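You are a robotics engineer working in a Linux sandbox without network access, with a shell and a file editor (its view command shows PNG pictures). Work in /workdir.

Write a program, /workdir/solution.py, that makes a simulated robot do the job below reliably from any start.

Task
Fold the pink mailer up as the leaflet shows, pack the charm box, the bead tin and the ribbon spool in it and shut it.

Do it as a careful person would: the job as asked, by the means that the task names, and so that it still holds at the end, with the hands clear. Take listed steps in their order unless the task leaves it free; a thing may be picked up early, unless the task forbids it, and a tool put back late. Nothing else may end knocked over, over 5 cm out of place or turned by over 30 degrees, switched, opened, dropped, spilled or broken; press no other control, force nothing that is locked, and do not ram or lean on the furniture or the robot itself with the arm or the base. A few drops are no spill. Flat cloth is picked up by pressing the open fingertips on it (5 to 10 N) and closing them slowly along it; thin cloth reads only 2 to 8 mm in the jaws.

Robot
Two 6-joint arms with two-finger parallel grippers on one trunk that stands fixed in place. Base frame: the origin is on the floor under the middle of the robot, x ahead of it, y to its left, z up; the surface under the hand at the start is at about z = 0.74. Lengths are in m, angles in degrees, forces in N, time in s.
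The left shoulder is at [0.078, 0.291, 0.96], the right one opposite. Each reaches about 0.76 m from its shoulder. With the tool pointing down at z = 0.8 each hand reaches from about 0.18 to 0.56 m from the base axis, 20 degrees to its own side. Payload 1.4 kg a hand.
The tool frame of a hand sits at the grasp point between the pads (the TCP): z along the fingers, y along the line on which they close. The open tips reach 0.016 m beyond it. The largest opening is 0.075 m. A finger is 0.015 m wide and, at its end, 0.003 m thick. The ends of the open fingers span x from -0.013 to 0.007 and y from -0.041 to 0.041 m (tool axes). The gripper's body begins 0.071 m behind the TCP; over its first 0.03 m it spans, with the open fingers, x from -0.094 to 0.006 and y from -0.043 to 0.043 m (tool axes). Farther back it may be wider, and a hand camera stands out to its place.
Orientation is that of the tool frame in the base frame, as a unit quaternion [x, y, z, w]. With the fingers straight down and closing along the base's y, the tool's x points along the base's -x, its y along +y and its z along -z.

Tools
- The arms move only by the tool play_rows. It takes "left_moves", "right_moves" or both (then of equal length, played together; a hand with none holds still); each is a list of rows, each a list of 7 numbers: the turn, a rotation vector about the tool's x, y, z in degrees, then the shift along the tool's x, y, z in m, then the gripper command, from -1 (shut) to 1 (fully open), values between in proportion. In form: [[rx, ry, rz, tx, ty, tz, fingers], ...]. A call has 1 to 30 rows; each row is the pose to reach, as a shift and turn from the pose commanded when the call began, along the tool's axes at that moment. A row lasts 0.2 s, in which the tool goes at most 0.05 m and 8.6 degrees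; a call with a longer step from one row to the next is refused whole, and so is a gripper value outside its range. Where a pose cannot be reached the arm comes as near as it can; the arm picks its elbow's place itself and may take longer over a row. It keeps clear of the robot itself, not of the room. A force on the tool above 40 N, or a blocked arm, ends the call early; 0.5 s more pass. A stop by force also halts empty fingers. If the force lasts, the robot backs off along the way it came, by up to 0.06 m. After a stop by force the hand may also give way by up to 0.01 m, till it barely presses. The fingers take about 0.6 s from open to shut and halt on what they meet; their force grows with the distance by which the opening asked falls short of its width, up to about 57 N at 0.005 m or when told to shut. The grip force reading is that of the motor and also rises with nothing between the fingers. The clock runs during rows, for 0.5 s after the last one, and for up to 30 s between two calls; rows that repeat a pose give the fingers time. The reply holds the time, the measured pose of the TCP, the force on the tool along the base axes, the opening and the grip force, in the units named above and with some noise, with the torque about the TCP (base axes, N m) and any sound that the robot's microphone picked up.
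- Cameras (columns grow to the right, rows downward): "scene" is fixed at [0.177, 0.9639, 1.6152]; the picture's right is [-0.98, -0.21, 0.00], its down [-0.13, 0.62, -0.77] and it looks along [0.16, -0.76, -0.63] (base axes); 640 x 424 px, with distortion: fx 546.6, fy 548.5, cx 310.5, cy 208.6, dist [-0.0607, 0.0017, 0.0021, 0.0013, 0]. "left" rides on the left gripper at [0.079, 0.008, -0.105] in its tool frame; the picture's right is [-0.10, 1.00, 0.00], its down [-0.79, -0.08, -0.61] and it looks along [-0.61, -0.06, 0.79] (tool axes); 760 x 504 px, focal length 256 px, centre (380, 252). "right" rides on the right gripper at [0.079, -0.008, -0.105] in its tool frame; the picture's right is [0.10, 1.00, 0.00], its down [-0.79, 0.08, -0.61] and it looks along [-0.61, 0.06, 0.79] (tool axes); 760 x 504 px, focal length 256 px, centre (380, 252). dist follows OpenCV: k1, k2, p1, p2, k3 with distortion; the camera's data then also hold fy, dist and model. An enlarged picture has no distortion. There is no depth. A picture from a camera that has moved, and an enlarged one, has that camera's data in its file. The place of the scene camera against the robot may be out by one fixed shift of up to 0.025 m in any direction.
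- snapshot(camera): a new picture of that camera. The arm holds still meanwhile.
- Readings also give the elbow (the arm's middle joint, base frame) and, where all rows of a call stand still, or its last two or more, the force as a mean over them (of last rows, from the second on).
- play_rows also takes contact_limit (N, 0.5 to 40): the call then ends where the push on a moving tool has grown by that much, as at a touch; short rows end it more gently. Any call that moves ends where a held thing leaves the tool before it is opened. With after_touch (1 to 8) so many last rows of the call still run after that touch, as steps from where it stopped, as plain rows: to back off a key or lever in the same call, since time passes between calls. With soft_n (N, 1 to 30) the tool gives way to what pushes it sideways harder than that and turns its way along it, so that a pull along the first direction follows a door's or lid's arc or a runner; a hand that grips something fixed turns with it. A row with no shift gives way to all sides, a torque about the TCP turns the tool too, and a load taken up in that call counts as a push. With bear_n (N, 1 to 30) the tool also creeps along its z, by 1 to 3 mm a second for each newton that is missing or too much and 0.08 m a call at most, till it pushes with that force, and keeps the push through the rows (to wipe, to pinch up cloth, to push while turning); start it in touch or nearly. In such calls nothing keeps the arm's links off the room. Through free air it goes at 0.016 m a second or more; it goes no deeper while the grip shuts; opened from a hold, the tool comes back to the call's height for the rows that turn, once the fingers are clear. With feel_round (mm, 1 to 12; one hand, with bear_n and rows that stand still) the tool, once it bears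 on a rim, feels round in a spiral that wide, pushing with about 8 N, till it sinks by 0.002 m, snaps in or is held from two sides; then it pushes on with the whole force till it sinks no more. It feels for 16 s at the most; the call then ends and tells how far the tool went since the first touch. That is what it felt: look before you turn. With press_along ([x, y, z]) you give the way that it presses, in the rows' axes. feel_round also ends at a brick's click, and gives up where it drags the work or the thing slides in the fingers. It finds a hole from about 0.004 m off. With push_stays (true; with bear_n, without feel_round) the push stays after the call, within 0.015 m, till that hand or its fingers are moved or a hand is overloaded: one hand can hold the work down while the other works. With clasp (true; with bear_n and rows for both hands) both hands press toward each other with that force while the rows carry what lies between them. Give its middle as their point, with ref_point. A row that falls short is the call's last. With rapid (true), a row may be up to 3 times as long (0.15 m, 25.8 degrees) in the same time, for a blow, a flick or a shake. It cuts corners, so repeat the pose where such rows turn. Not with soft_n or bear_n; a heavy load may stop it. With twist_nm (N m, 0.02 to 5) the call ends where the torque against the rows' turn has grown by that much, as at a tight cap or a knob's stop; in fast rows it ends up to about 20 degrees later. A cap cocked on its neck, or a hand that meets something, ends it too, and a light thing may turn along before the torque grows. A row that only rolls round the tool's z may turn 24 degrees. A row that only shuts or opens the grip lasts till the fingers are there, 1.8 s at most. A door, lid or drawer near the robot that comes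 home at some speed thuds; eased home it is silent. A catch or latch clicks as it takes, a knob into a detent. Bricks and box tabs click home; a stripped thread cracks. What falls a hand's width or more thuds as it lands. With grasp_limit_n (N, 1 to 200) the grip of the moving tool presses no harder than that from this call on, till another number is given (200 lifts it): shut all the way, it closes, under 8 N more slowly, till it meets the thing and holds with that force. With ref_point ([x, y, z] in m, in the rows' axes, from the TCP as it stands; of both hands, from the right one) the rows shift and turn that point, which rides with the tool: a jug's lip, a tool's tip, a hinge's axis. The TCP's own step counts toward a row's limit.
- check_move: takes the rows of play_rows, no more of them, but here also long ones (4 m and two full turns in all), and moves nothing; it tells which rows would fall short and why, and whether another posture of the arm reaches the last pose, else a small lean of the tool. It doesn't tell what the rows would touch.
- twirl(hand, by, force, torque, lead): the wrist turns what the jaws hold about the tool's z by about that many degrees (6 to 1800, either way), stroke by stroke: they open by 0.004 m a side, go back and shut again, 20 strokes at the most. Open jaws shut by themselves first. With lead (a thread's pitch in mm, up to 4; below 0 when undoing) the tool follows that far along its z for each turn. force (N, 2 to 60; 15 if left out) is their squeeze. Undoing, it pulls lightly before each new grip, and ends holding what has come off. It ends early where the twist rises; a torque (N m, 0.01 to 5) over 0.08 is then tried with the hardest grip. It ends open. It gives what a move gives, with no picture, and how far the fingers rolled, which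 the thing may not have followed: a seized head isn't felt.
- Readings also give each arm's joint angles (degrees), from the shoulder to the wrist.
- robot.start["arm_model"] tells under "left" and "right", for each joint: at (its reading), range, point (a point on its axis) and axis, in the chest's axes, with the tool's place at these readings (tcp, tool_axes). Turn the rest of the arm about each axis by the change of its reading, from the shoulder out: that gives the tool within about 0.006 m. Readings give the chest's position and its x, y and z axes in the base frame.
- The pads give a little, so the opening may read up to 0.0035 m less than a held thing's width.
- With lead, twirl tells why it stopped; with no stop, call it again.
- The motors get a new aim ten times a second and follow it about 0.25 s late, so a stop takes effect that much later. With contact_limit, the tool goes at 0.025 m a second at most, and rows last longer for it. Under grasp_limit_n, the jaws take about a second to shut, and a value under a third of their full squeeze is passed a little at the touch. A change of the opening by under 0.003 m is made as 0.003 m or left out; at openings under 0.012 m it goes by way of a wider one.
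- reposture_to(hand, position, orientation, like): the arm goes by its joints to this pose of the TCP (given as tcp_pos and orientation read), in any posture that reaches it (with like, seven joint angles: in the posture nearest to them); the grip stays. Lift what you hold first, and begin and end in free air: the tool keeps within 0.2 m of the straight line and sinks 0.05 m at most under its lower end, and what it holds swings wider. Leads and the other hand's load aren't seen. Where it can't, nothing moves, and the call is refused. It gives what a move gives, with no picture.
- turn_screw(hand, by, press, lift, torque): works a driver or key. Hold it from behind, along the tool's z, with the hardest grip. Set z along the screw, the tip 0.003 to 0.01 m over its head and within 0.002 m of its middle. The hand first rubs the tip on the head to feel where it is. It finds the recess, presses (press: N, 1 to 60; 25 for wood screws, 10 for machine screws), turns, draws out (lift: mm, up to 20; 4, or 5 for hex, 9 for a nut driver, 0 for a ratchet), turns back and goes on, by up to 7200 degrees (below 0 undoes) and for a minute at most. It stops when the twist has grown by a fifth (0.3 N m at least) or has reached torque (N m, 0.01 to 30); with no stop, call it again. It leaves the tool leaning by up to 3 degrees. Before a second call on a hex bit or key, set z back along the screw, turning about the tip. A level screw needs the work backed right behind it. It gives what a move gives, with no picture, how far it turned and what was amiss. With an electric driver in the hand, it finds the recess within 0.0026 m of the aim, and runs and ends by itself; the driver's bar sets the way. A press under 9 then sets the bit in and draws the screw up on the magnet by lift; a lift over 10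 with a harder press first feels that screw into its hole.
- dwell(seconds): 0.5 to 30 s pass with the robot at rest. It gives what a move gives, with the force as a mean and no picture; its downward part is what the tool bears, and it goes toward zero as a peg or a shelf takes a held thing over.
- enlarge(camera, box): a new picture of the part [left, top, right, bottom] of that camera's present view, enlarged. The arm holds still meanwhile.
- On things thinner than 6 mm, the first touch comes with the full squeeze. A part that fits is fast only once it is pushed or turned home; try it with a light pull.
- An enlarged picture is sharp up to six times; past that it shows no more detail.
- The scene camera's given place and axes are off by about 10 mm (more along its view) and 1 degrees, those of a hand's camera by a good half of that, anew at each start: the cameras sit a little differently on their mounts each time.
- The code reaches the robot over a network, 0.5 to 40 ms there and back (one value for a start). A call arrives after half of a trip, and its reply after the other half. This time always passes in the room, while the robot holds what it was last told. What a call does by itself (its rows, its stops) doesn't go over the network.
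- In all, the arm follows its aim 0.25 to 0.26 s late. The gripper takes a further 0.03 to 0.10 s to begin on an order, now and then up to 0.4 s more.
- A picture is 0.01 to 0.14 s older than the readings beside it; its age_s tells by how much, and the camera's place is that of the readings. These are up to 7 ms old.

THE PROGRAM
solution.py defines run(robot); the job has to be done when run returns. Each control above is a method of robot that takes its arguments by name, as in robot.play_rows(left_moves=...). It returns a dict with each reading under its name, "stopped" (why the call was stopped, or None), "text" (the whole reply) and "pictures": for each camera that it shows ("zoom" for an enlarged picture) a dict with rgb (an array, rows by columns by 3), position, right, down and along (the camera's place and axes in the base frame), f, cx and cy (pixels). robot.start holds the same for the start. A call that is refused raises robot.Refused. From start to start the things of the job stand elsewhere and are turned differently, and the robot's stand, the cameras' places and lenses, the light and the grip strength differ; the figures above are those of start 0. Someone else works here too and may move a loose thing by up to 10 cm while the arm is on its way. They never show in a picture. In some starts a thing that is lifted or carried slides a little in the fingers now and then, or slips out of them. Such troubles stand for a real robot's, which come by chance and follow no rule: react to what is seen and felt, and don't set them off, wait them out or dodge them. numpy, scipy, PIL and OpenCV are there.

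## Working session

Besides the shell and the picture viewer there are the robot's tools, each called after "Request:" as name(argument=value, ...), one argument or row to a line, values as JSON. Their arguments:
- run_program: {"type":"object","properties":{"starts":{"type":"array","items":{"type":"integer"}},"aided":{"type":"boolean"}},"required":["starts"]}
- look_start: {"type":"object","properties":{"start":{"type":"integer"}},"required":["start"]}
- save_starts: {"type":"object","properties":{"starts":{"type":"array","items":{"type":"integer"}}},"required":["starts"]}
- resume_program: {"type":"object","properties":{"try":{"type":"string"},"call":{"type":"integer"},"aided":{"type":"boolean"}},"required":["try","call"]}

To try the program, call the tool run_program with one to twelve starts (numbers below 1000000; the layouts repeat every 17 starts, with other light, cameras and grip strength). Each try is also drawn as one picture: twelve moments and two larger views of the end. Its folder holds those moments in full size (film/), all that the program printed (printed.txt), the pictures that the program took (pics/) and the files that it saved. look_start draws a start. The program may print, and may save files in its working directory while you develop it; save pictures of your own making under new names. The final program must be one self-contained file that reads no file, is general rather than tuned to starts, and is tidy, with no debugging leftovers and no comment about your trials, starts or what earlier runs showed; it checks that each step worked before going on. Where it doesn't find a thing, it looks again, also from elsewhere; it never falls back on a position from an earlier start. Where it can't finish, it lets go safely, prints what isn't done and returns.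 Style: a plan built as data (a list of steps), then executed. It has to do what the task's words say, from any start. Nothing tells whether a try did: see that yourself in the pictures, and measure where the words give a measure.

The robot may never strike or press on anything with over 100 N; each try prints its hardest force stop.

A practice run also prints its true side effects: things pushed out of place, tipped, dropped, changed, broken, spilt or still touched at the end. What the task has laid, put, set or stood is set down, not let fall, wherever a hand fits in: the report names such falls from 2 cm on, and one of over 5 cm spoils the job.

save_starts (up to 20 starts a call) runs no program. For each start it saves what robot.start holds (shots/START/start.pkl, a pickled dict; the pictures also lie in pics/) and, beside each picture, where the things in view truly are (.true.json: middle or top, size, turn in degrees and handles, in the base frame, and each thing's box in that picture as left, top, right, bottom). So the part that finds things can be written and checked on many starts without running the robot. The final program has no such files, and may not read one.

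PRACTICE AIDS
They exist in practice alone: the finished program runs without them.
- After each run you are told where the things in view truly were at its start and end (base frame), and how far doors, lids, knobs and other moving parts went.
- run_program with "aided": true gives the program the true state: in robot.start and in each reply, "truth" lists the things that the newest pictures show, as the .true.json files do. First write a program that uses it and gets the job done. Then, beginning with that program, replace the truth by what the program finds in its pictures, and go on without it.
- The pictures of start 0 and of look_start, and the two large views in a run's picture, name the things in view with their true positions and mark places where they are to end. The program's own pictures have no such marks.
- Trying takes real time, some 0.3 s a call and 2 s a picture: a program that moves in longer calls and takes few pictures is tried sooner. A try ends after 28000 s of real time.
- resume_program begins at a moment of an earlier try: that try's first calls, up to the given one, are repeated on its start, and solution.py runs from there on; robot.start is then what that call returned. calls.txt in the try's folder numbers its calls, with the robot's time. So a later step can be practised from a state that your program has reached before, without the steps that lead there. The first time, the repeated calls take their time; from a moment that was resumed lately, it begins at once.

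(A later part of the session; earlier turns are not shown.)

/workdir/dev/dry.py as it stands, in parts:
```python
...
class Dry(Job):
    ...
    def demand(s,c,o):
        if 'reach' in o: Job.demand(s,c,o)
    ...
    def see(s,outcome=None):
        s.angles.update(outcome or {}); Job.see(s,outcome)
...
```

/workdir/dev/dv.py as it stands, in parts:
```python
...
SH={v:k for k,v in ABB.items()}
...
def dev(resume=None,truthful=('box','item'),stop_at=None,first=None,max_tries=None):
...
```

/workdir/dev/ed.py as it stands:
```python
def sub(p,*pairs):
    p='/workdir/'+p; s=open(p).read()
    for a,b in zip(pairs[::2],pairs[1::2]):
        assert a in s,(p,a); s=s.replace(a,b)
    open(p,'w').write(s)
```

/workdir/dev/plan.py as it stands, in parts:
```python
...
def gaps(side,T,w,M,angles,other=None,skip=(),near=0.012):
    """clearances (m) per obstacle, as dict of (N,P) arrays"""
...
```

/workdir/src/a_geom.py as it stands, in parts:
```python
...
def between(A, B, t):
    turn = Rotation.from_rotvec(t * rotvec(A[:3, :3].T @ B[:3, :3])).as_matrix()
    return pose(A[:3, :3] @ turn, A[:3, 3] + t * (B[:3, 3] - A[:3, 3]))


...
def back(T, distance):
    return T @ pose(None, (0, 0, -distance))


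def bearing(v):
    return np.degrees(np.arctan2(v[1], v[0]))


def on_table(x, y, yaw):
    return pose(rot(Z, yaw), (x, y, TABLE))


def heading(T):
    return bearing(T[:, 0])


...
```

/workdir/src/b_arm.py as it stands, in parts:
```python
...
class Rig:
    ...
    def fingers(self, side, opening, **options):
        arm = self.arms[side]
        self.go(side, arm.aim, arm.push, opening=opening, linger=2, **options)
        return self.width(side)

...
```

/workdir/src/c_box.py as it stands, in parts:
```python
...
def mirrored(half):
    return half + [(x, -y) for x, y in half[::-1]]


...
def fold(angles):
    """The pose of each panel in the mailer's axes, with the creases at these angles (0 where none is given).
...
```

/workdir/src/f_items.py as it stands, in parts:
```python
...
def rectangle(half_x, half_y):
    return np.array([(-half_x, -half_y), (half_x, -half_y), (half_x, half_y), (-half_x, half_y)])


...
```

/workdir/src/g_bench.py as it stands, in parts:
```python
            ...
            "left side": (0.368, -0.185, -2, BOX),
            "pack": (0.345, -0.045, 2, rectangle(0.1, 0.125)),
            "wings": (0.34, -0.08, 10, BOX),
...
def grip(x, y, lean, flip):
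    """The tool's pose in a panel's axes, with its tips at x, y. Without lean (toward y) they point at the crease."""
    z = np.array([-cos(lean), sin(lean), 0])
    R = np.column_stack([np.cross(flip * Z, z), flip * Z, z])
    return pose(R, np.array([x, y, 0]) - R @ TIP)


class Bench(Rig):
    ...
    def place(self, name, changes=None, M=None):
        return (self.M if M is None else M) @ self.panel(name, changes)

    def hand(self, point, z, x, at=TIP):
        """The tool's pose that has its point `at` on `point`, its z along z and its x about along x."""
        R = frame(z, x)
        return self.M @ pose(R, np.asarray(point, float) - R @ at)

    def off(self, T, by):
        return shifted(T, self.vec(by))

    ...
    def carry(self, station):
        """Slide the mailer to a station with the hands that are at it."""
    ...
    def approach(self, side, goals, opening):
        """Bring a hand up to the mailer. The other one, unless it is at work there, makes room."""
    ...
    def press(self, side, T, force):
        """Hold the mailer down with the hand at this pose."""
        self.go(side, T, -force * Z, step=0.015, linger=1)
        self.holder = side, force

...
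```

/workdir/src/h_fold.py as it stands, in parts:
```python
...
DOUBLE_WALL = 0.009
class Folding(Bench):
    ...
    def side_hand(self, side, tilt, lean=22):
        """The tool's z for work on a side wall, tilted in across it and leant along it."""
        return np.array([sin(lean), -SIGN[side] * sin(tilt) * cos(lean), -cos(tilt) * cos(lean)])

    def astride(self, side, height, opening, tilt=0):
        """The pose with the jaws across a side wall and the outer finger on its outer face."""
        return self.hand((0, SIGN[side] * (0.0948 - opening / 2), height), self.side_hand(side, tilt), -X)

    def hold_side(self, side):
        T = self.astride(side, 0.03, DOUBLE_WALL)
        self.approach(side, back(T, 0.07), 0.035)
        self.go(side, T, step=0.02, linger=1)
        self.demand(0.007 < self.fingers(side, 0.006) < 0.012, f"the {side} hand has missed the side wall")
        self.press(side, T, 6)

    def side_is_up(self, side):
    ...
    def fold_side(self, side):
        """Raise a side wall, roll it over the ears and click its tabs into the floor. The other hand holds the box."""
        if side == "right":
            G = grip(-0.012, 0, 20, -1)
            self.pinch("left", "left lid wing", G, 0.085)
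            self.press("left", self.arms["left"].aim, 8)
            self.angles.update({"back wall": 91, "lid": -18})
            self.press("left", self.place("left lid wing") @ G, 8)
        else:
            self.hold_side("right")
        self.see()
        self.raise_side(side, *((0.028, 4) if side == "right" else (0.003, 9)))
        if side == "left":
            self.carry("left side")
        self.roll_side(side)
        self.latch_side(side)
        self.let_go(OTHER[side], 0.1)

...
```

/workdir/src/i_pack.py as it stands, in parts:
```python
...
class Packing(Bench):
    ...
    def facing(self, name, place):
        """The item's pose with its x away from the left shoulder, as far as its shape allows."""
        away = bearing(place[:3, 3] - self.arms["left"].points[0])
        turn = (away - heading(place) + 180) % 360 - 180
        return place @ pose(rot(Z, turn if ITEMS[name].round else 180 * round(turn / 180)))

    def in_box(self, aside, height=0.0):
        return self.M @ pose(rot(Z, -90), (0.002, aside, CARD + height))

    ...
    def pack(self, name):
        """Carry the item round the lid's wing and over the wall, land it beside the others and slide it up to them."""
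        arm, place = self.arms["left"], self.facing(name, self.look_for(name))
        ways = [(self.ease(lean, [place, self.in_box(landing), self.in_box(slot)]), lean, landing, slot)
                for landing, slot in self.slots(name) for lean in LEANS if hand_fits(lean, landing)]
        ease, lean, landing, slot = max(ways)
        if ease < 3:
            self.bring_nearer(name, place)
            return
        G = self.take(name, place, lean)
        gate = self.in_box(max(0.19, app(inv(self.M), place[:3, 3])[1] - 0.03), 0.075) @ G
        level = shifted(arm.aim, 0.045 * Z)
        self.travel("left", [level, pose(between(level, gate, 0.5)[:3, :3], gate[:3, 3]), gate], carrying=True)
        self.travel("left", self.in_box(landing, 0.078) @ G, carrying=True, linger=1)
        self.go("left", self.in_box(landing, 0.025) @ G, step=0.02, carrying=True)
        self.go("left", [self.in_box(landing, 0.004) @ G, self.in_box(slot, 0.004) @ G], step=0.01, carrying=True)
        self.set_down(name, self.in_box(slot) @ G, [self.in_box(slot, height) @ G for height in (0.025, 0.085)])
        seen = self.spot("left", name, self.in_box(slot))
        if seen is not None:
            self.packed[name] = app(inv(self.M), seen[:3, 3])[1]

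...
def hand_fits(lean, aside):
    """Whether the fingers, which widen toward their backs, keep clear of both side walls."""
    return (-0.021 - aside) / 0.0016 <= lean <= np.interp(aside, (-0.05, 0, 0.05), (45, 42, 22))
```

```bash
cd /workdir; export OMP_NUM_THREADS=1; sed -i 's/^        G = self.take(name, place, lean)$/        print(name, ease, lean, landing, slot)\n&/' src/i_pack.py; for k in 3 4 14; do FROM=bring python3 dev/dry.py $k | grep -v -E "^(fold_w|tuck|press|prop)" | cut -c1-200 | tail -n +2; done;  sed -i '/print(name, ease/d' src/i_pack.py
```

```text
charm box 24.6 15 0.053 0.053
bead tin 24.9 18 -0.002999999999999987 0.005000000000000013
ribbon spool 24.8 21 -0.05399999999999999 -0.04599999999999999
The mailer is folded, packed and shut.
pack:89 l-LIW:7@73r2/4
set_down:44 l-LIW:3@73r0/2
set_down:46 l-LIW:3@73r0/1
set_down:48 l-LID:5@63r0/5 l-LLW:8@73r0/5 l-BW:7@45r0/5
take:29 l-LLW:-0@102r9/11
take:36 l-LLW:0@108r1/5
take:29 l-LLW:6@8r5/11
pack:89 l-RIW:4@76r2/4
set_down:48 l-LID:8@63r0/5
248 705 {}
charm box 24.9 18 0.053 0.053
bead tin 24.8 21 -0.002999999999999994 0.005000000000000006
ribbon spool 23.3 36 -0.054 -0.046
The mailer is folded, packed and shut.
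take:29 l-LLW:3@89r5/7
pack:89 l-LIW:3@73r2/4
set_down:44 l-LOW:3@81r0/2 l-LIW:-1@68r0/2
set_down:46 l-LOW:6@73r0/1 l-LIW:-1@73r0/1
set_down:48 l-LID:5@63r0/5 l-LLW:6@73r0/5 l-BW:7@45r0/5
pack:88 l-LOW:0@158r2/3 l-LIW:1@158r2/3
pack:89 l-LOW:-20@158r2/4 l-LIW:-13@158r2/4
set_down:44 l-LOW:-6@158r0/2 l-LIW:1@158r0/2
set_down:46 l-LOW:-14@158r0/1 l-LIW:-7@158r0/1
set_down:48 l-LID:5@63r0/5 l-LOW:3@159r0/5 l-LIW:4@159r0/5 l-BW:7@54r0/5
248 709 {}
charm box 19.690901178693203 -6 0.053 0.053
bead tin 24.9 18 -0.00299999999999998 0.00500000000000002
ribbon spool 24.8 21 -0.05399999999999998 -0.04599999999999998
The mailer is folded, packed and shut.
pack:86 l-LLW:1@121r10/18
set_down:48 l-LID:4@121r0/5 l-BW:8@64r0/5
take:29 l-LLW:-1@57r7/11
pack:89 l-RIW:4@76r2/4
set_down:48 l-LID:7@63r0/5
248 693 {}
```

```bash
cd /workdir; export OMP_NUM_THREADS=1; python3 - <<'E'
import sys; sys.path.insert(0,'dev')
from ed import sub
sub('src/i_pack.py','''np.interp(aside, (-0.05, 0, 0.05), (45, 42, 22))''','np.interp(aside, (-0.045, -0.02, 0, 0.05), (27, 40, 42, 15))',
'''    """Whether the fingers, which widen toward their backs, keep clear of both side walls."""''','''    """Whether the fingers, which widen toward their backs, and the camera keep clear of both side walls."""''',
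'''        """The item's pose with its x away from the left shoulder, as far as its shape allows."""
        away = bearing(place[:3, 3] - self.arms["left"].points[0])
''','''        """The item's pose with its x away from the left shoulder and clear of the lid, as far as its shape allows."""
        away = bearing(place[:3, 3] - self.arms["left"].points[0])
        away = np.interp(app(inv(self.M), place[:3, 3])[0], (0.1, 0.18), (heading(self.M) + 10, away))
''',
'''        gate = self.in_box(max(0.19, app(inv(self.M), place[:3, 3])[1] - 0.03), 0.075) @ G
''','''        gate = self.off(self.in_box(max(0.2, app(inv(self.M), place[:3, 3])[1] - 0.02), 0.075) @ G, -0.02 * X)
''')
sub('src/g_bench.py','rectangle(0.1, 0.125)','rectangle(0.1, 0.133)')
E
FROM=bring timeout 500 python3 dev/dry.py
```

```text
4 TROUBLE pack the ribbon spool the left hand cannot reach [0.349 -0.212 0.842] [58, 87]
set_down:48 l-LID all 3..6
set_down:48 l-BW all 6..8
pack:89 l-RIW all 4..5
set_down:44 l-RIW 1:1 2:3 10:3 11:3 12:3
set_down:44 l-LIW 1:6 3:2 4:1 5:-8 8:3 11:8 15:-3
set_down:46 l-RIW 1:4 2:4 10:4 11:4 12:4
pack:89 l-LIW 1:6 3:7 4:6 5:1 8:7 11:6 12:6 15:1
set_down:46 l-LIW 3:3 4:3 5:-3 8:3 15:0
set_down:48 l-LLW 3:8 8:8
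set_down:44 l-LOW 4:8 5:-7 15:-4
pack:89 l-LOW 5:4 15:4
set_down:46 l-LOW 5:-1 15:1
take:29 l-LLW 9:1 11:6 12:5 14:0 16:0
take:36 l-LLW 9:3 12:8 14:4 16:6
pack:87 rooml 15:0
```

```bash
cd /workdir; export OMP_NUM_THREADS=1; python3 - <<'E'
import sys; sys.path.insert(0,'dev')
from ed import sub
sub('src/i_pack.py','(27, 40, 42, 15)','(24, 40, 42, 15)')
sub('src/g_bench.py','''"pack": (0.345, -0.045, 2, rectangle(0.1, 0.133))''','''"pack": (0.33, -0.035, -12, np.array(mirrored([(0.11, 0.14), (0.06, 0.14), (-0.065, 0.1)])))''')
sub('src/h_fold.py','''    def hold_side(self, side):
        T = self.astride(side, 0.03, DOUBLE_WALL)
        self.approach(side, back(T, 0.07), 0.035)
        self.go(side, T, step=0.02, linger=1)
        self.demand(0.007 < self.fingers(side, 0.006) < 0.012, f"the {side} hand has missed the side wall")
        self.press(side, T, 6)
''','''    def hold_side(self, T, force):
        self.approach("right", back(T, 0.07), 0.035)
        self.go("right", T, step=0.02, linger=1)
        self.demand(0.007 < self.fingers("right", 0.006) < 0.012, "the right hand has missed the side wall")
        self.press("right", T, force)

    def bring_box(self, station):
        self.hold_side(self.hand((-0.03, -0.0903, 0.04), self.side_hand("right", 0, 10), -X), 2)
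        self.carry(station)
''','''            self.hold_side("right")
        self.see()''','''            self.hold_side(self.astride("right", 0.03, DOUBLE_WALL), 6)
        self.see()''','''        self.hold_side("right")
        self.carry("pack")
''','''        self.bring_box("pack")
''')
sub('src/j_shut.py','''        self.hold_side("right")
        self.carry("wings")
''','''        self.bring_box("wings")
''')
E
FROM=bring timeout 500 python3 dev/dry.py
```

```text
set_down:48 l-LID all 0..6
set_down:48 l-BW all 4..8
pack:89 l-RIW all 4..7
set_down:46 l-RIW all 4..8
set_down:44 l-RIW 1:2 2:4 5:5 10:4 11:4 12:4
set_down:44 l-LIW 1:7 3:4 4:2 5:-1 8:4 15:2
pack:89 l-LIW 1:6 3:7 4:7 5:6 8:8 11:7 12:7 15:7
set_down:46 l-LIW 3:3 4:3 5:4 8:3 15:3
set_down:48 l-LLW 3:7 4:8 8:7 15:8
pack:86 rooml 5:0
set_down:44 l-LOW 5:2 15:3
set_down:46 l-LOW 5:7
take:29 l-LLW 9:8 16:8
take:36 l-LLW 11:7
```

```bash
cd /workdir; export OMP_NUM_THREADS=1; sed -i 's/(0.002, aside, CARD + height)/(-0.001, aside, CARD + height)/' src/i_pack.py; cat > solution.py <<'E'
import sys; sys.path.insert(0,'/workdir/dev')
from dv import *
run=dev(resume=('078',576),max_tries=2)
E
sed -n 574,578p runs/078_start3/calls.txt
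```

```text
574 570.0 s play_rows
575 570.0 s enlarge
576 570.0 s enlarge
577 570.1 s check_move
578 574.0 s play_rows
```

Request:
resume_program(
  try="078_start3",
  call=576,
  aided=true,
)

```text
start 3: the program ran to its end; ended at 776 s after 256 calls; force stops 0; side effects: none; picture: runs/079_start3/film.png
truly, at the start (base frame, m): pink mailer middle [0.344, -0.135, 0.741], turned -83.0 degrees; charm box middle [0.335, 0.172, 0.752], turned -99.0 degrees; pink mailer inside top [0.348, -0.134, 0.743], turned -83.0 degrees; bead tin middle [0.422, 0.152, 0.752], turned -113.0 degrees; ribbon spool middle [0.51, 0.132, 0.752], turned -88.0 degrees; pink mailer front wall middle [0.255, -0.146, 0.741], turned to 0.0 degrees (shut 90.0, open 0.0); order tray middle [0.422, 0.152, 0.744], turned -103.0 degrees; pink mailer left outer wall middle [0.329, -0.01, 0.741], turned to -0.0 degrees (shut 90.0, open 0.0); pink mailer left front ear middle [0.242, -0.03, 0.741], turned to -0.0 degrees (shut 90.0, open 0.0); pink mailer back wall middle [0.434, -0.123, 0.741], turned to -0.0 degrees (shut 90.0, open 0.0); pink mailer left inner wall middle [0.321, 0.058, 0.741], turned to 0.0 degrees (shut 90.0, open 0.0); pink mailer right outer wall middle [0.36, -0.259, 0.741], turned to -0.0 degrees (shut 90.0, open 0.0); pink mailer right front ear middle [0.27, -0.261, 0.741], turned to -0.0 degrees (shut 90.0, open 0.0); pink mailer left wall top middle [0.325, 0.024, 0.741], turned to 0.0 degrees (shut 90.0, open 0.0); pink mailer left back ear middle [0.419, -0.008, 0.741], turned to 0.0 degrees (shut 90.0, open 0.0); pink mailer right back ear middle [0.447, -0.239, 0.741], turned to 0.0 degrees (shut 90.0, open 0.0)
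truly, at the end (base frame, m): pink mailer middle [0.47, -0.131, 0.741], turned -97.0 degrees; charm box middle [0.459, -0.069, 0.751], turned 172.0 degrees; pink mailer inside top [0.474, -0.132, 0.743], turned -97.0 degrees; bead tin middle [0.448, -0.117, 0.752], turned 150.0 degrees; ribbon spool middle [0.443, -0.167, 0.751], turned -177.0 degrees; pink mailer tuck flap middle [0.454, -0.129, 0.907], turned to 71.4 degrees (shut 90.0, open 0.0); pink mailer right lid wing middle [0.473, -0.218, 0.849], turned to 79.7 degrees (shut 90.0, open 0.0); pink mailer left lid wing middle [0.5, -0.037, 0.851], turned to 49.4 degrees (shut 90.0, open 0.0); pink mailer right wall top middle [0.459, -0.221, 0.805], turned to 81.5 degrees (shut 90.0, open 0.0); pink mailer lid middle [0.505, -0.135, 0.857], turned to 22.7 degrees (shut 90.0, open 0.0); pink mailer left wall top middle [0.481, -0.042, 0.804], turned to 93.9 degrees (shut 90.0, open 0.0); pink mailer right outer wall middle [0.459, -0.224, 0.773], turned to 89.6 degrees (shut 90.0, open 0.0); pink mailer right inner wall middle [0.459, -0.217, 0.775], turned to 97.8 degrees (shut 90.0, open 0.0); pink mailer left front ear middle [0.448, -0.038, 0.772], turned to 89.5 degrees (shut 90.0, open 0.0); pink mailer left outer wall middle [0.481, -0.038, 0.773], turned to 89.6 degrees (shut 90.0, open 0.0); pink mailer left inner wall middle [0.481, -0.045, 0.773], turned to 85.4 degrees (shut 90.0, open 0.0)
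truly, parts that move: pink mailer front wall turns from 90 (shut) to 0 (open) degrees: 0 at the start, 0 to 146.4 on the way, 89.5 at the end; pink mailer left outer wall turns from 90 (shut) to 0 (open) degrees: -0 at the start, -0.1 to 90.7 on the way, 89.6 at the end; pink mailer left front ear turns from 90 (shut) to 0 (open) degrees: -0 at the start, -23.5 to 170.6 on the way, 89.5 at the end; pink mailer back wall turns from 90 (shut) to 0 (open) degrees: -0 at the start, -0 to 144.7 on the way, 90.8 at the end; pink mailer left inner wall turns from 90 (shut) to 0 (open) degrees: 0 at the start, 0 to 109.6 on the way, 85.4 at the end; pink mailer right outer wall turns from 90 (shut) to 0 (open) degrees: -0 at the start, -0 to 90.7 on the way, 89.6 at the end; pink mailer right front ear turns from 90 (shut) to 0 (open) degrees: -0 at the start, -23.5 to 172 on the way, 89.5 at the end; pink mailer left wall top turns from 90 (shut) to 0 (open) degrees: 0 at the start, 0 to 99 on the way, 93.9 at the end
Not done: fold the lid's wings in, and the steps after it.
```

```bash
cd /workdir; cut -c1-210 runs/079_start3/log.txt | grep -v -E "work_through|take:|look_for"
```

```text
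== bring the box to the tray #1 call 576 t=570
578 hold_side:211    r[-43 -92 108] e[0 1 1] f[0.1 0.1 0.2] w35.0 l[-108 514 214] e[-1 -1 0] f[-0 -0.2 -1] w40.3 |-0,-0,-0 t0 
581 hold_side:212    r[-32 -90 38] e[2 0 2] f[-0.3 -0.1 2.5] w35.0 |-0,-0,-0 t0 
583 hold_side:213    r[-33 -90 37] e[2 0 2] f[-0.3 0 2.6] w9.0 |-0,-0,-0 t0 
585 hold_side:214    r[-33 -90 37] e[3 0 3] f[-0.3 -0 1.1] w9.0 |-0,-0,-0 t0 
587 bring_box:218    r[-88 44 38] e[1 3 2] f[-0.1 0.1 -0.6] w9.0 |-40,127,-9 t0 
589 bring_box:218    r[-31 -93 38] e[1 3 2] f[0.1 0.1 -1.6] w9.0 |3,-4,-0 t0 
591 fetch_box:288    r[-31 -93 38] e[0 2 1] f[0.1 0.2 -0.2] w9.0 |3,-3,-0 t0 
593 fetch_box:288    r[-31 -92 38] e[0 2 1] f[0 0.1 1] w40.0 |3,-3,-0 t0 
595 fetch_box:288    r[-42 -93 110] e[0 2 -1] f[0.1 0.5 -1.3] w40.0 |3,-3,-0 t0 
  seen (0.332,-0.058,-12.1) FW=89 LOW=90 LFE=90 BW=90 LIW=98 ROW=90 RFE=90 LWT=81 LBE=90 RBE=90 RIW=98 RWT=81 LID=-20
== pack the charm box #1 call 599 t=589
   charm box [0.335, 0.172, 0.752] -99.0 0 in box [-46 221 4]
   charm box [0.335, 0.172, 0.752] -99.0 0 in box [-46 221 4]
614 pack:86          l[-21 202 84] e[0 -2 1] f[0.2 -0.2 -0.3] w54.6 |-0,-0,-0 t0 
616 pack:87          l[-1 56 88] e[0 -3 0] f[-0.2 -0.1 0.7] w54.6 |-0,-0,-0 t0 
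618 pack:88          l[-1 56 34] e[0 -3 1] f[-0.3 0 1.1] w54.6 |-0,-0,-0 t0 
620 pack:89          l[-1 55 13] e[0 -2 1] f[-0.2 0 0.8] w54.6 |-0,-0,-0 t0 
622 set_down:44      l[-2 57 8] e[1 -4 1] f[-0.1 -0.3 -0.7] w54.6 |-0,-0,-0 t0 
624 set_down:46      l[-2 57 8] e[0 0 0] f[-0.1 -0.1 0.1] w54.6 |-0,-0,-0 t0 
626 set_down:47      l[-3 59 7] e[1 -2 1] f[-0.2 -0.1 0.8] w61.6 |-0,-0,-0 t0 
628 set_down:48      l[-1 55 94] e[-1 -2 1] f[-0.1 -0.3 0.2] w61.6 |-0,-0,-0 t0 
   charm box [0.346, 0.003, 0.751] 169.0 0 in box [-2 57 3]
  seen (0.332,-0.058,-12.1) FW=89 LOW=90 LFE=90 BW=90 LIW=98 ROW=90 RFE=90 LWT=81 LBE=90 RBE=90 RIW=98 RWT=81 LID=-20
== pack the bead tin #1 call 633 t=615
   bead tin [0.422, 0.152, 0.752] -113.0 0 in box [43 218 4]
   bead tin [0.422, 0.152, 0.752] -113.0 0 in box [43 218 4]
648 pack:86          l[-21 200 84] e[0 0 1] f[-0.1 -0.1 0.2] w46.5 |-0,-0,-0 t0 
650 pack:87          l[-1 3 88] e[0 -1 0] f[0.1 -0 0.4] w46.5 |0,-0,-0 t0 
652 pack:88          l[-1 3 34] e[0 -2 0] f[0.1 -0.2 0.2] w46.5 |0,-0,-0 t0 
654 pack:89          l[-2 10 10] e[0 -1 4] f[-0.2 -0.2 1] w46.5 |0,-0,-0 t0 
656 set_down:44      l[-4 12 7] e[2 -3 2] f[0 -0.4 -0.9] w46.5 |0,-0,-0 t0 
658 set_down:46      l[-3 13 7] e[-1 -1 0] f[-0.1 -0.1 -0.1] w46.5 |0,-0,-0 t0 
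660 set_down:47      l[-5 14 6] e[1 -2 1] f[0 -0.1 0.3] w53.5 |0,-0,-0 t0 
662 set_down:48      l[-1 10 94] e[0 0 1] f[0.1 -0.4 -0.5] w53.5 |-0,-0,-0 t0 
   bead tin [0.336, -0.04, 0.752] 146.0 0 in box [-3 13 4]
  seen (0.332,-0.058,-12.1) FW=89 LOW=90 LFE=90 BW=90 LIW=98 ROW=90 RFE=90 LWT=81 LBE=90 RBE=90 RIW=98 RWT=81 LID=-20
== pack the ribbon spool #1 call 667 t=643
   ribbon spool [0.51, 0.132, 0.752] -88.0 0 in box [133 216 4]
   ribbon spool [0.51, 0.132, 0.752] -88.0 0 in box [133 216 4]
682 pack:86          l[-22 200 84] e[1 0 1] f[0.1 -0 -0.2] w49.0 |-0,-0,-0 t0 
684 pack:87          l[1 -44 88] e[-2 -2 0] f[0.1 -0.4 -0.6] w49.0 |0,-0,-0 t0 
686 pack:88          l[0 -45 34] e[-1 -1 1] f[-0.1 0 0.4] w49.0 |0,-0,-0 t0 
688 pack:89          l[-3 -39 11] e[2 1 3] f[0.2 -0 0.6] w49.0 |0,-0,-0 t0 
690 set_down:44      l[-5 -35 6] e[3 -3 3] f[0 -0.2 -0.6] w49.0 |0,-0,-0 t0 
692 set_down:46      l[-4 -34 6] e[-1 -1 0] f[-0 -0.2 -0.1] w49.0 |0,-0,-0 t0 
694 set_down:47      l[-4 -34 6] e[0 0 0] f[-0.1 -0.1 0.1] w56.0 |0,-0,-0 t0 
696 set_down:48      l[0 -37 93] e[-1 0 2] f[-0 -0.5 -0.4] w56.0 |0,-0,-0 t0 
   ribbon spool [0.326, -0.087, 0.751] 180.0 0 in box [-4 -35 3]
  seen (0.332,-0.058,-12.1) FW=89 LOW=90 LFE=90 BW=90 LIW=98 ROW=90 RFE=90 LWT=81 LBE=90 RBE=90 RIW=98 RWT=81 LID=-20
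== fold the lid's wings in #1 call 701 t=670
703 hold_side:211    r[-42 -93 108] e[0 2 1] f[0 0.3 0.1] w35.0 l[-132 368 212] e[-1 0 2] f[0.1 0.1 0.6] w56.0 |0,-0,-0 t0 
706 hold_side:212    r[-33 -91 41] e[2 0 -1] f[0.3 0.2 -0.3] w35.0 |0,-0,-0 t0 
708 hold_side:213    r[-33 -91 40] e[3 1 0] f[0.2 0.2 0.1] w9.2 |-0,-2,0 t0 
710 hold_side:214    r[-33 -92 40] e[3 1 0] f[0.2 0.1 -1.5] w9.2 |-0,-2,0 t0 
712 bring_box:218    r[17 -112 40] e[1 -3 0] f[0.4 -0.3 -1.6] w9.0 |13,-17,22 t0 
714 bring_box:218    r[-30 -88 40] e[0 -3 0] f[0.2 -0.3 -2.7] w9.0 |2,2,0 t0 
716 fold_wings:25    l[-11 147 281] e[0 -1 -1] f[-0 0.1 0] w56.0 |2,2,0 t0 
  seen (0.341,-0.078,10.1) FW=89 LOW=90 LFE=90 BW=90 LIW=98 ROW=90 RFE=90 LWT=81 LBE=90 RBE=90 RIW=99 RWT=81 LID=-20
719 fold_wings:26    l[96 139 171] e[-1 1 0] f[-0.2 -0.4 -0.8] w30.0 |-0,-0,0 t0 
721 fold_wings:26    l[83 120 132] e[-2 0 1] f[-0 0.1 -0.1] w30.0 |-0,-0,0 t0 
723 fold_wings:26    l[82 120 132] e[-1 0 0] f[0.2 0.1 -0.1] w2.2 |-0,-0,0 t0 
    ! 725 the right forearm leant on something, up to 5 N
725 fold_wings:28    l[59 123 137] e[-1 -3 0] f[0.7 -1.5 -6.8] w2.2 |2,1,1 t0 LID=-3
    ! 727 the right forearm leant on something, up to 5 N
727 fold_wings:29    r[-27 -89 40] e[-5 -3 0] f[-0.4 -0.3 -0.3] w9.2 |3,1,2 t0 
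    ! 729 the right forearm leant on something, up to 4 N
729 fold_wings:29    r[-29 -90 40] e[-4 -3 0] f[-0.2 -0.2 -0.7] w30.2 |7,-1,4 t0 LLW=-3
731 fold_wings:29    r[-45 -93 108] e[1 1 1] f[0.3 -0 -0.9] w30.2 |6,-1,5 t0 
733 fold_wings:30    r[-76 -141 284] e[0 -1 0] f[-0.1 -0.3 0.9] w30.2 |6,-1,4 t0 
  seen (0.348,-0.078,14.4) FW=90 LOW=90 LFE=90 BW=91 LIW=98 ROW=90 RFE=90 LWT=81 LBE=90 RBE=90 RIW=98 RWT=81 LID=-2 LLW=-3
736 fold_wings:31    r[59 -142 176] e[1 3 1] f[0.2 0.4 -1.4] w30.2 |-0,0,0 t0 
738 fold_wings:31    r[59 -121 135] e[0 1 1] f[0.1 0 -0.6] w30.2 |1,0,0 t0 
740 fold_wings:31    r[59 -121 134] e[0 0 2] f[0.1 -0.2 -0.1] w2.2 |1,0,0 t0 
742 both:22          l[156 21 134] e[2 -4 -1] f[1.1 -0.9 -0.8] w2.2 r[89 -128 131] e[3 -2 1] f[0.7 -0.6 -0.5] w2.2 |111,-48,-24 t0 RLW=92 LID=4 LLW=92 TF=-14
744 both:22          l[-21 83 78] e[-1 -1 0] f[-1.1 0.3 -1.4] w2.2 r[-22 -82 77] e[0 0 1] f[1 -0.1 -2.8] w2.2 |3,0,-1 t0 RLW=88 LLW=90
747 fold_wings:37    l[-21 84 79] e[-1 -2 -1] f[-1.8 0.4 0.7] w2.2 r[-22 -82 77] e[0 0 0] f[1 -0.1 -0.6] w2.2 |3,1,-1 t0 
749 fold_wings:38    l[-22 85 76] e[0 -3 2] f[-1.6 0.4 0.3] w20.2 r[-23 -83 76] e[1 1 2] f[0.7 -0.1 -0.6] w20.2 |3,1,-1 t0 RLW=84 LLW=84
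751 fold_wings:40    l[-35 191 136] e[-2 2 -1] f[-0.6 0.1 0.4] w20.2 r[-38 -191 134] e[0 -1 1] f[-0.4 -0.1 0.8] w20.2 |3,1,-1 t0 
  seen (0.473,-0.099,-10.5) FW=90 LOW=90 LFE=90 BW=91 LIW=98 ROW=90 RFE=90 LWT=81 LBE=90 RBE=90 RIW=98 RWT=81 RLW=84 LID=27 LLW=84
== tuck the flap in #1 call 755 t=721
757 prop_lid:50      l[-56 144 98] e[0 2 2] f[-0 0.1 -0.1] w0.0 r[-126 -379 214] e[-1 -1 0] f[-0.2 0 -0.8] w20.2 |0,0,0 t0 
760 prop_lid:51      l[-28 67 75] e[-3 -3 -2] f[0.9 -1.4 0.2] w0.0 |0,0,0 t0 
762 prop_lid:52      l[-26 65 64] e[1 -2 4] f[0.7 -1.2 -2.6] w0.0 |2,-2,-1 t0 
764 prop_lid:53      l[-28 64 59] e[2 -1 7] f[0.5 -0.6 -11.3] w0.0 |2,-2,-1 t0 LIW=94 LWT=87
766 tuck:68          r[-18 -175 281] e[0 1 2] f[0.1 -0.1 0] w20.2 |2,-2,-1 t0 
  seen (0.475,-0.101,-11.3) FW=90 LOW=90 LFE=90 BW=91 LIW=94 ROW=90 RFE=90 LWT=87 LBE=90 RBE=90 RIW=98 RWT=81 RLW=84 LID=26 LLW=84
769 tuck:70          r[23 -1 246] e[-1 1 2] f[-0.9 -0.4 1.2] w66.4 |0,-0,0 t0 LLW=83
771 tuck:71          r[12 -4 210] e[-2 4 -10] f[-0.5 0.1 -0.3] w66.4 |0,-0,0 t0 LIW=92 LWT=88 LID=29 LLW=85 TF=3
773 tuck:71          r[-4 -2 189] e[-1 2 -1] f[-0 0.6 -0.6] w66.4 |0,-0,0 t0 RLW=87 LID=38 LLW=87
775 tuck:71          r[-9 -1 182] e[-8 1 -6] f[-0.8 0.8 -1.1] w66.4 |0,-0,0 t0 LID=41 TF=6
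777 tuck:71          r[-10 0 181] e[-6 0 -6] f[-1.5 0.8 -1.5] w66.1 |0,-0,0 t0 LIW=90 LWT=91
779 tuck:71          r[-15 0 176] e[-7 0 -9] f[-2 1 -3.5] w66.1 |-1,-1,-1 t0 LIW=86 LWT=95 TF=11
781 tuck:71          r[-17 0 173] e[-5 0 -6] f[-2.4 1 -4.8] w66.1 |-1,-1,-1 t0 TF=17
783 tuck:71          r[-23 1 162] e[-2 -1 -3] f[-2.8 1 -5.9] w66.1 |-2,-1,-1 t0 TF=36
785 tuck:71          r[-25 1 158] e[-1 -1 1] f[-3 1 -6.2] w65.8 |-2,-1,-1 t0 TF=41
787 tuck:71          r[-25 0 148] e[-3 0 2] f[-3.4 1 -5.7] w66.1 |-2,-2,-1 t0 TF=59
789 tuck:71          r[-44 2 131] e[17 -2 10] f[-0.8 0.3 -3.5] w66.4 |-2,-2,-1 t0 TF=69
791 tuck:71          r[-42 1 130] e[17 -1 1] f[2.1 0.1 -3.9] w66.6 |-2,-2,-1 t0 
793 tuck:71          r[-31 0 120] e[11 0 4] f[3.6 -0 -3.4] w66.6 |-2,-2,-1 t0 TF=86
795 tuck:71          r[-15 0 108] e[2 0 10] f[3.6 0.3 -0.3] w66.6 |-2,-2,-1 t0 TF=108
797 tuck:71          r[-8 0 114] e[-4 0 3] f[3 0.9 -0] w66.6 |-2,-2,-1 t0 LID=38 TF=113
799 tuck:73          r[-7 -1 117] e[-6 1 0] f[2.5 0.7 -1.9] w57.7 |-2,-2,-1 t0 LID=34 TF=115
801 tuck:73          r[-6 0 117] e[-10 0 -1] f[1.3 0.4 -2.2] w52.1 |-3,-2,-2 t0 LLW=86 TF=119
803 tuck:74          r[-8 0 116] e[-8 0 0] f[-1.1 0.1 -1.4] w48.7 |-3,-2,-2 t0 TF=122
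805 tuck:76          l[-61 155 97] e[-1 0 1] f[0.6 -0.7 -0.2] w0.0 |-3,-1,-1 t0 LID=35
807 tuck:77          r[-19 0 110] e[-2 0 -2] f[-0.6 -0 -2.6] w48.4 |-8,-0,-1 t0 LID=41 LLW=88
809 tuck:77          r[-24 0 102] e[-1 0 -3] f[-0.3 -0.1 -3] w48.7 |-8,-0,-1 t0 LID=47
811 tuck:77          r[-28 -1 94] e[0 0 -3] f[0.9 0.1 -5] w48.7 |-8,-0,-1 t0 LID=53
813 tuck:77          r[-30 -2 85] e[0 1 -3] f[1.7 0.2 -5.5] w48.7 |-8,-0,-1 t0 LID=59
815 tuck:77          r[-31 -2 79] e[-1 1 -2] f[2 0.4 -5] w48.4 |-6,-1,-1 t0 LID=64 TF=120
817 tuck:78          r[-30 -1 80] e[-1 1 -3] f[0.7 -0 -1.5] w48.4 |-5,-1,-1 t0 
819 tuck:78          r[-28 -1 82] e[-3 1 -5] f[0.7 -0 -2.6] w60.8 |-2,-0,-0 t0 LID=58 TF=111
821 tuck:78          r[-66 -2 123] e[0 2 3] f[0.1 0.1 0.2] w60.5 |-33,-1,1 t0 LID=40 TF=77
  seen (0.456,-0.154,-8.5) FW=90 LOW=90 LFE=90 BW=91 LIW=85 ROW=90 RFE=90 LWT=94 LBE=90 RBE=90 RIW=98 RWT=82 RLW=79 LID=21 LLW=50 TF=63
== fold the lid's wings in #2 call 825 t=768
827 hold_side:211    r[-41 -94 110] e[-1 3 -1] f[0.3 0.6 -1.5] w35.3 l[-246 451 215] e[0 2 -1] f[0.1 0.2 -1.1] w0.0 |7,17,1 t0 LID=23 TF=78
Trouble in the step 'fold the lid's wings in': the mailer has been moved
  seen (0.465,-0.137,-7.6) FW=90 LOW=90 LFE=90 BW=91 LIW=85 ROW=90 RFE=90 LWT=94 LBE=90 RBE=90 RIW=98 RWT=82 RLW=80 LID=23 LLW=49 TF=71
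Not done: fold the lid's wings in, and the steps after it.
```

```bash
cd /workdir; export OMP_NUM_THREADS=1; sed -n 60,134p dev/plan.py | head -50; cat > /tmp/t2.py <<'E'
import sys; sys.path.insert(0,'/workdir/dev')
from dv import *
import plan
A0={}
for p in PLAN[:14]: A0.update(p.outcome)
A0['lid']=0
Mw=on_table(.34,-.08,10); Ms=on_table(.47,-.1,-10)
for d,y,lean in ((.038,.019,65),(.032,.025,65),(.032,.025,72),(.036,.025,72),(.036,.025,78),(.032,.03,72)):
  print('d,y,lean',d,y,lean)
  for side,s in SIGN.items():
    G=grip(d,-s*y,s*lean,-s); o=''
    for lid,w,M in ((-20,0,Mw),(0,0,Mw),(2,45,between(Mw,Ms,.5)),(5,93,Ms),(30,92,Ms),(52,90,Ms),(58,90,Ms),(62,90,Ms)):
        A={**A0,'lid':lid,**dict.fromkeys(WINGS,w)}; T=fold(A)[side+' lid wing']@G
        g,far,room,q=plan.gaps(side,T[None],.003,M,A,skip=[side+' lid wing'])
        m={SH.get(n,n):int(v.min()*1000) for n,v in g.items() if v.min()<.008}
        o+=f' [{lid},{w}] r{room[0]:.0f} '+','.join(f'{a}:{b}' for a,b in m.items())
    print('  ',side[0],o)
E
python3 /tmp/t2.py
```

```text
    return g,far,room,q
def show(tag,side,T,w,Ms,angles,other=None,skip=()):
    res={};rooms=[]
    for M in Ms:
        g,far,room,q=gaps(side,T[None],w,M,angles,other,skip); rooms.append(room[0])
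        for n,d in g.items():
            d=np.where(far>0.02,d[0],1); i=d.argmin()
            if d[i]<res.get(n,(1,))[0]: res[n]=(d[i],far[i])
    inv_={v:k for k,v in ABB.items()}
    low=' '.join(f'{inv_.get(n,n)}:{d*1000:.0f}@{f*1000:.0f}' for n,(d,f) in sorted(res.items(),key=lambda x:x[1]) if d<0.016)
    print(f'{tag:9s}z{np.round(T[:3,2],2)} x{np.round(T[:3,0],2)} room',np.round(rooms).astype(int),'q',np.round(q[0]).astype(int),low)
def grid(step=12):
    Rs=[]
    for t in np.arange(0,97,step):
        for a in np.arange(0,360,360/max(1,round(360*sin(min(t,90))/step))):
            z=np.array([sin(t)*cos(a),sin(t)*sin(a),-cos(t)]); R0=rot(np.cross(-Z,z)+1e-9,t)@frame(-Z,-X)
            Rs+=[R0@rot(Z,s) for s in np.arange(0,360,15)]
    return np.array(Rs)
GRID=grid()
def at_tip(R,p,at=(0,0,.016)):
    T=np.tile(np.eye(4),(len(R),1,1)); T[:,:3,:3]=R; T[:,:3,3]=p-R@np.array(at); return T
def cost(side,T,w,Ms,angles_list,other=None,skip=(),want=.016,slope=.3):
    c=np.zeros(len(T))
    for M in Ms: c+=np.maximum(14-ik(side,M@T)[0],0)**2*1.0
    ok=np.nonzero(c<300)[0]; c[c>=300]=1e5
    for i in range(0,len(ok),300):
        j=ok[i:i+300]; worst=np.zeros(len(j))
        for k,A in enumerate(angles_list):
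            g,far,_,_=gaps(side,T[j],w,Ms[0],A,other if k==0 else None,skip)
            need=np.minimum(want,slope*far-.003)
            for n,d in g.items():
                v=np.maximum(need-d,0)*1000; worst=np.maximum(worst,v.max(1)**2+0.15*(v**2).sum(1))
        c[j]+=worst
    return c
def sweep(side,frames,Ms,w=0.0,other=None,smooth=0.01,extra=None,**kw):
    """frames: list of (tag, tip, angles, skip). DP over orientations."""
    C=[]
    for tag,p,A,skip in frames:
        c=cost(side,at_tip(GRID,p),w,Ms,A if isinstance(A,list) else [A],other,skip,**kw)
        if extra: c=c+extra(tag,GRID)
        C.append(c)
    keep=[np.argsort(c)[:500] for c in C]; tot=C[0][keep[0]]; back=[]
    for k in range(1,len(C)):
        tr=np.einsum('aij,bij->ab',GRID[keep[k]],GRID[keep[k-1]]); d=np.degrees(np.arccos(np.clip((tr-1)/2,-1,1)))
        m=tot[None]+smooth*d**2; back.append(m.argmin(1)); tot=m.min(1)+C[k][keep[k]]
    i=tot.argmin(); idx=[i]
    for bk in back[::-1]: i=bk[i]; idx.append(i)
    Rs=[GRID[keep[k][i]] for k,i in enumerate(idx[::-1])]; out=[]
    for (tag,p,A,skip),R in zip(frames,Rs):
        T=at_tip(R[None],p)[0]; out.append(T); show(tag,side,T,w,Ms,A[-1] if isinstance(A,list) else A,other,skip)
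d,y,lean 0.038 0.019 65
   l  [-20,0] r21 TF:5 [0,0] r47 TF:5 [2,45] r53 TF:6 [5,93] r25 TF:0 [30,92] r46 TF:0 [52,90] r25 TF:-1,LWT:5,LIW:5,table:7 [58,90] r10 FW:4,TF:-1,LFE:3,LOW:1,LWT:-1,LIW:0,table:-16 [62,90] r0 FW:1,TF:-1,LFE:-1,LOW:0,LWT:0,LIW:0,table:-32
   r  [-20,0] r-8 TF:5 [0,0] r28 TF:5 [2,45] r56 TF:6 [5,93] r58 TF:0 [30,92] r37 TF:0 [52,90] r7 TF:-1,RWT:5,RIW:5,table:7 [58,90] r-13 FW:4,TF:-1,RFE:3,ROW:1,RWT:-1,RIW:0,table:-16,plate:-1 [62,90] r-26 FW:1,TF:-1,RFE:-1,ROW:0,RWT:0,RIW:0,table:-32,plate:-18
d,y,lean 0.032 0.025 65
   l  [-20,0] r19 TF:7 [0,0] r46 TF:7 [2,45] r51 TF:5 [5,93] r22 TF:0 [30,92] r46 TF:0 [52,90] r27 TF:-1 [58,90] r11 TF:-1,LWT:4,LIW:4,table:-8 [62,90] r1 FW:3,TF:-1,LFE:5,LOW:1,LWT:-1,LIW:0,table:-23
   r  [-20,0] r-9 TF:7 [0,0] r27 TF:7 [2,45] r54 TF:5 [5,93] r56 TF:0 [30,92] r38 TF:0 [52,90] r10 TF:-1 [58,90] r-11 TF:-1,RWT:4,RIW:4,table:-8,plate:4 [62,90] r-24 FW:3,TF:-1,RFE:5,ROW:1,RWT:-1,RIW:0,table:-23,plate:-17
d,y,lean 0.032 0.025 72
   l  [-20,0] r10 TF:0 [0,0] r38 TF:0 [2,45] r38 TF:0 [5,93] r-1 TF:0 [30,92] r50 TF:0 [52,90] r39 TF:0 [58,90] r27 TF:0,LWT:4,LIW:4 [62,90] r17 FW:7,TF:0,LFE:5,LOW:4,LWT:0,LIW:0,table:-6
   r  [-20,0] r-10 TF:0 [0,0] r27 TF:0 [2,45] r45 TF:0 [5,93] r46 TF:0 [30,92] r44 TF:0 [52,90] r22 TF:0 [58,90] r10 TF:0,RWT:4,RIW:4 [62,90] r-4 FW:7,TF:0,RFE:5,ROW:4,RWT:0,RIW:0,table:-6
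d,y,lean 0.036 0.025 72
   l  [-20,0] r10 TF:0 [0,0] r38 TF:0 [2,45] r39 TF:1 [5,93] r3 TF:0 [30,92] r50 TF:-1 [52,90] r38 TF:-1 [58,90] r26 TF:-1,LOW:5,LWT:1,LIW:1,table:6 [62,90] r16 FW:3,TF:-1,LFE:2,LOW:1,LWT:-1,LIW:0,table:-10
   r  [-20,0] r-10 TF:0 [0,0] r27 TF:0 [2,45] r45 TF:1 [5,93] r47 TF:0 [30,92] r43 TF:-1 [52,90] r22 TF:-1 [58,90] r9 TF:-1,ROW:5,RWT:1,RIW:1,table:6 [62,90] r-5 FW:3,TF:-1,RFE:2,ROW:1,RWT:-1,RIW:0,table:-10
d,y,lean 0.036 0.025 78
   l  [-20,0] r2 LID:5,TF:0 [0,0] r31 LID:5,TF:0 [2,45] r28 LID:6,TF:0 [5,93] r-30 LID:7,TF:-1 [30,92] r53 LID:7,TF:-1 [52,90] r41 TF:-1 [58,90] r38 TF:-1,LOW:6,LWT:1,LIW:1 [62,90] r30 FW:7,TF:-1,LFE:3,LOW:3,LWT:-1,LIW:0,table:5
   r  [-20,0] r-11 LID:5,TF:0 [0,0] r26 LID:5,TF:0 [2,45] r38 LID:6,TF:0 [5,93] r38 LID:7,TF:-1 [30,92] r49 LID:7,TF:-1 [52,90] r25 TF:-1 [58,90] r21 TF:-1,ROW:6,RWT:1,RIW:1 [62,90] r13 FW:7,TF:-1,RFE:3,ROW:3,RWT:-1,RIW:0,table:5
d,y,lean 0.032 0.03 72
   l  [-20,0] r8 TF:0 [0,0] r37 TF:0 [2,45] r37 TF:0 [5,93] r-3 TF:0 [30,92] r50 TF:0 [52,90] r38 TF:0 [58,90] r27 TF:0,LWT:7,LIW:7 [62,90] r17 TF:0,LFE:7,LOW:5,LWT:1,LIW:1,table:-4
   r  [-20,0] r-12 TF:0 [0,0] r26 TF:0 [2,45] r44 TF:0 [5,93] r45 TF:0 [30,92] r44 TF:0 [52,90] r21 TF:0 [58,90] r10 TF:0,RWT:7,RIW:7 [62,90] r-4 TF:0,RFE:7,ROW:5,RWT:1,RIW:1,table:-4
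```

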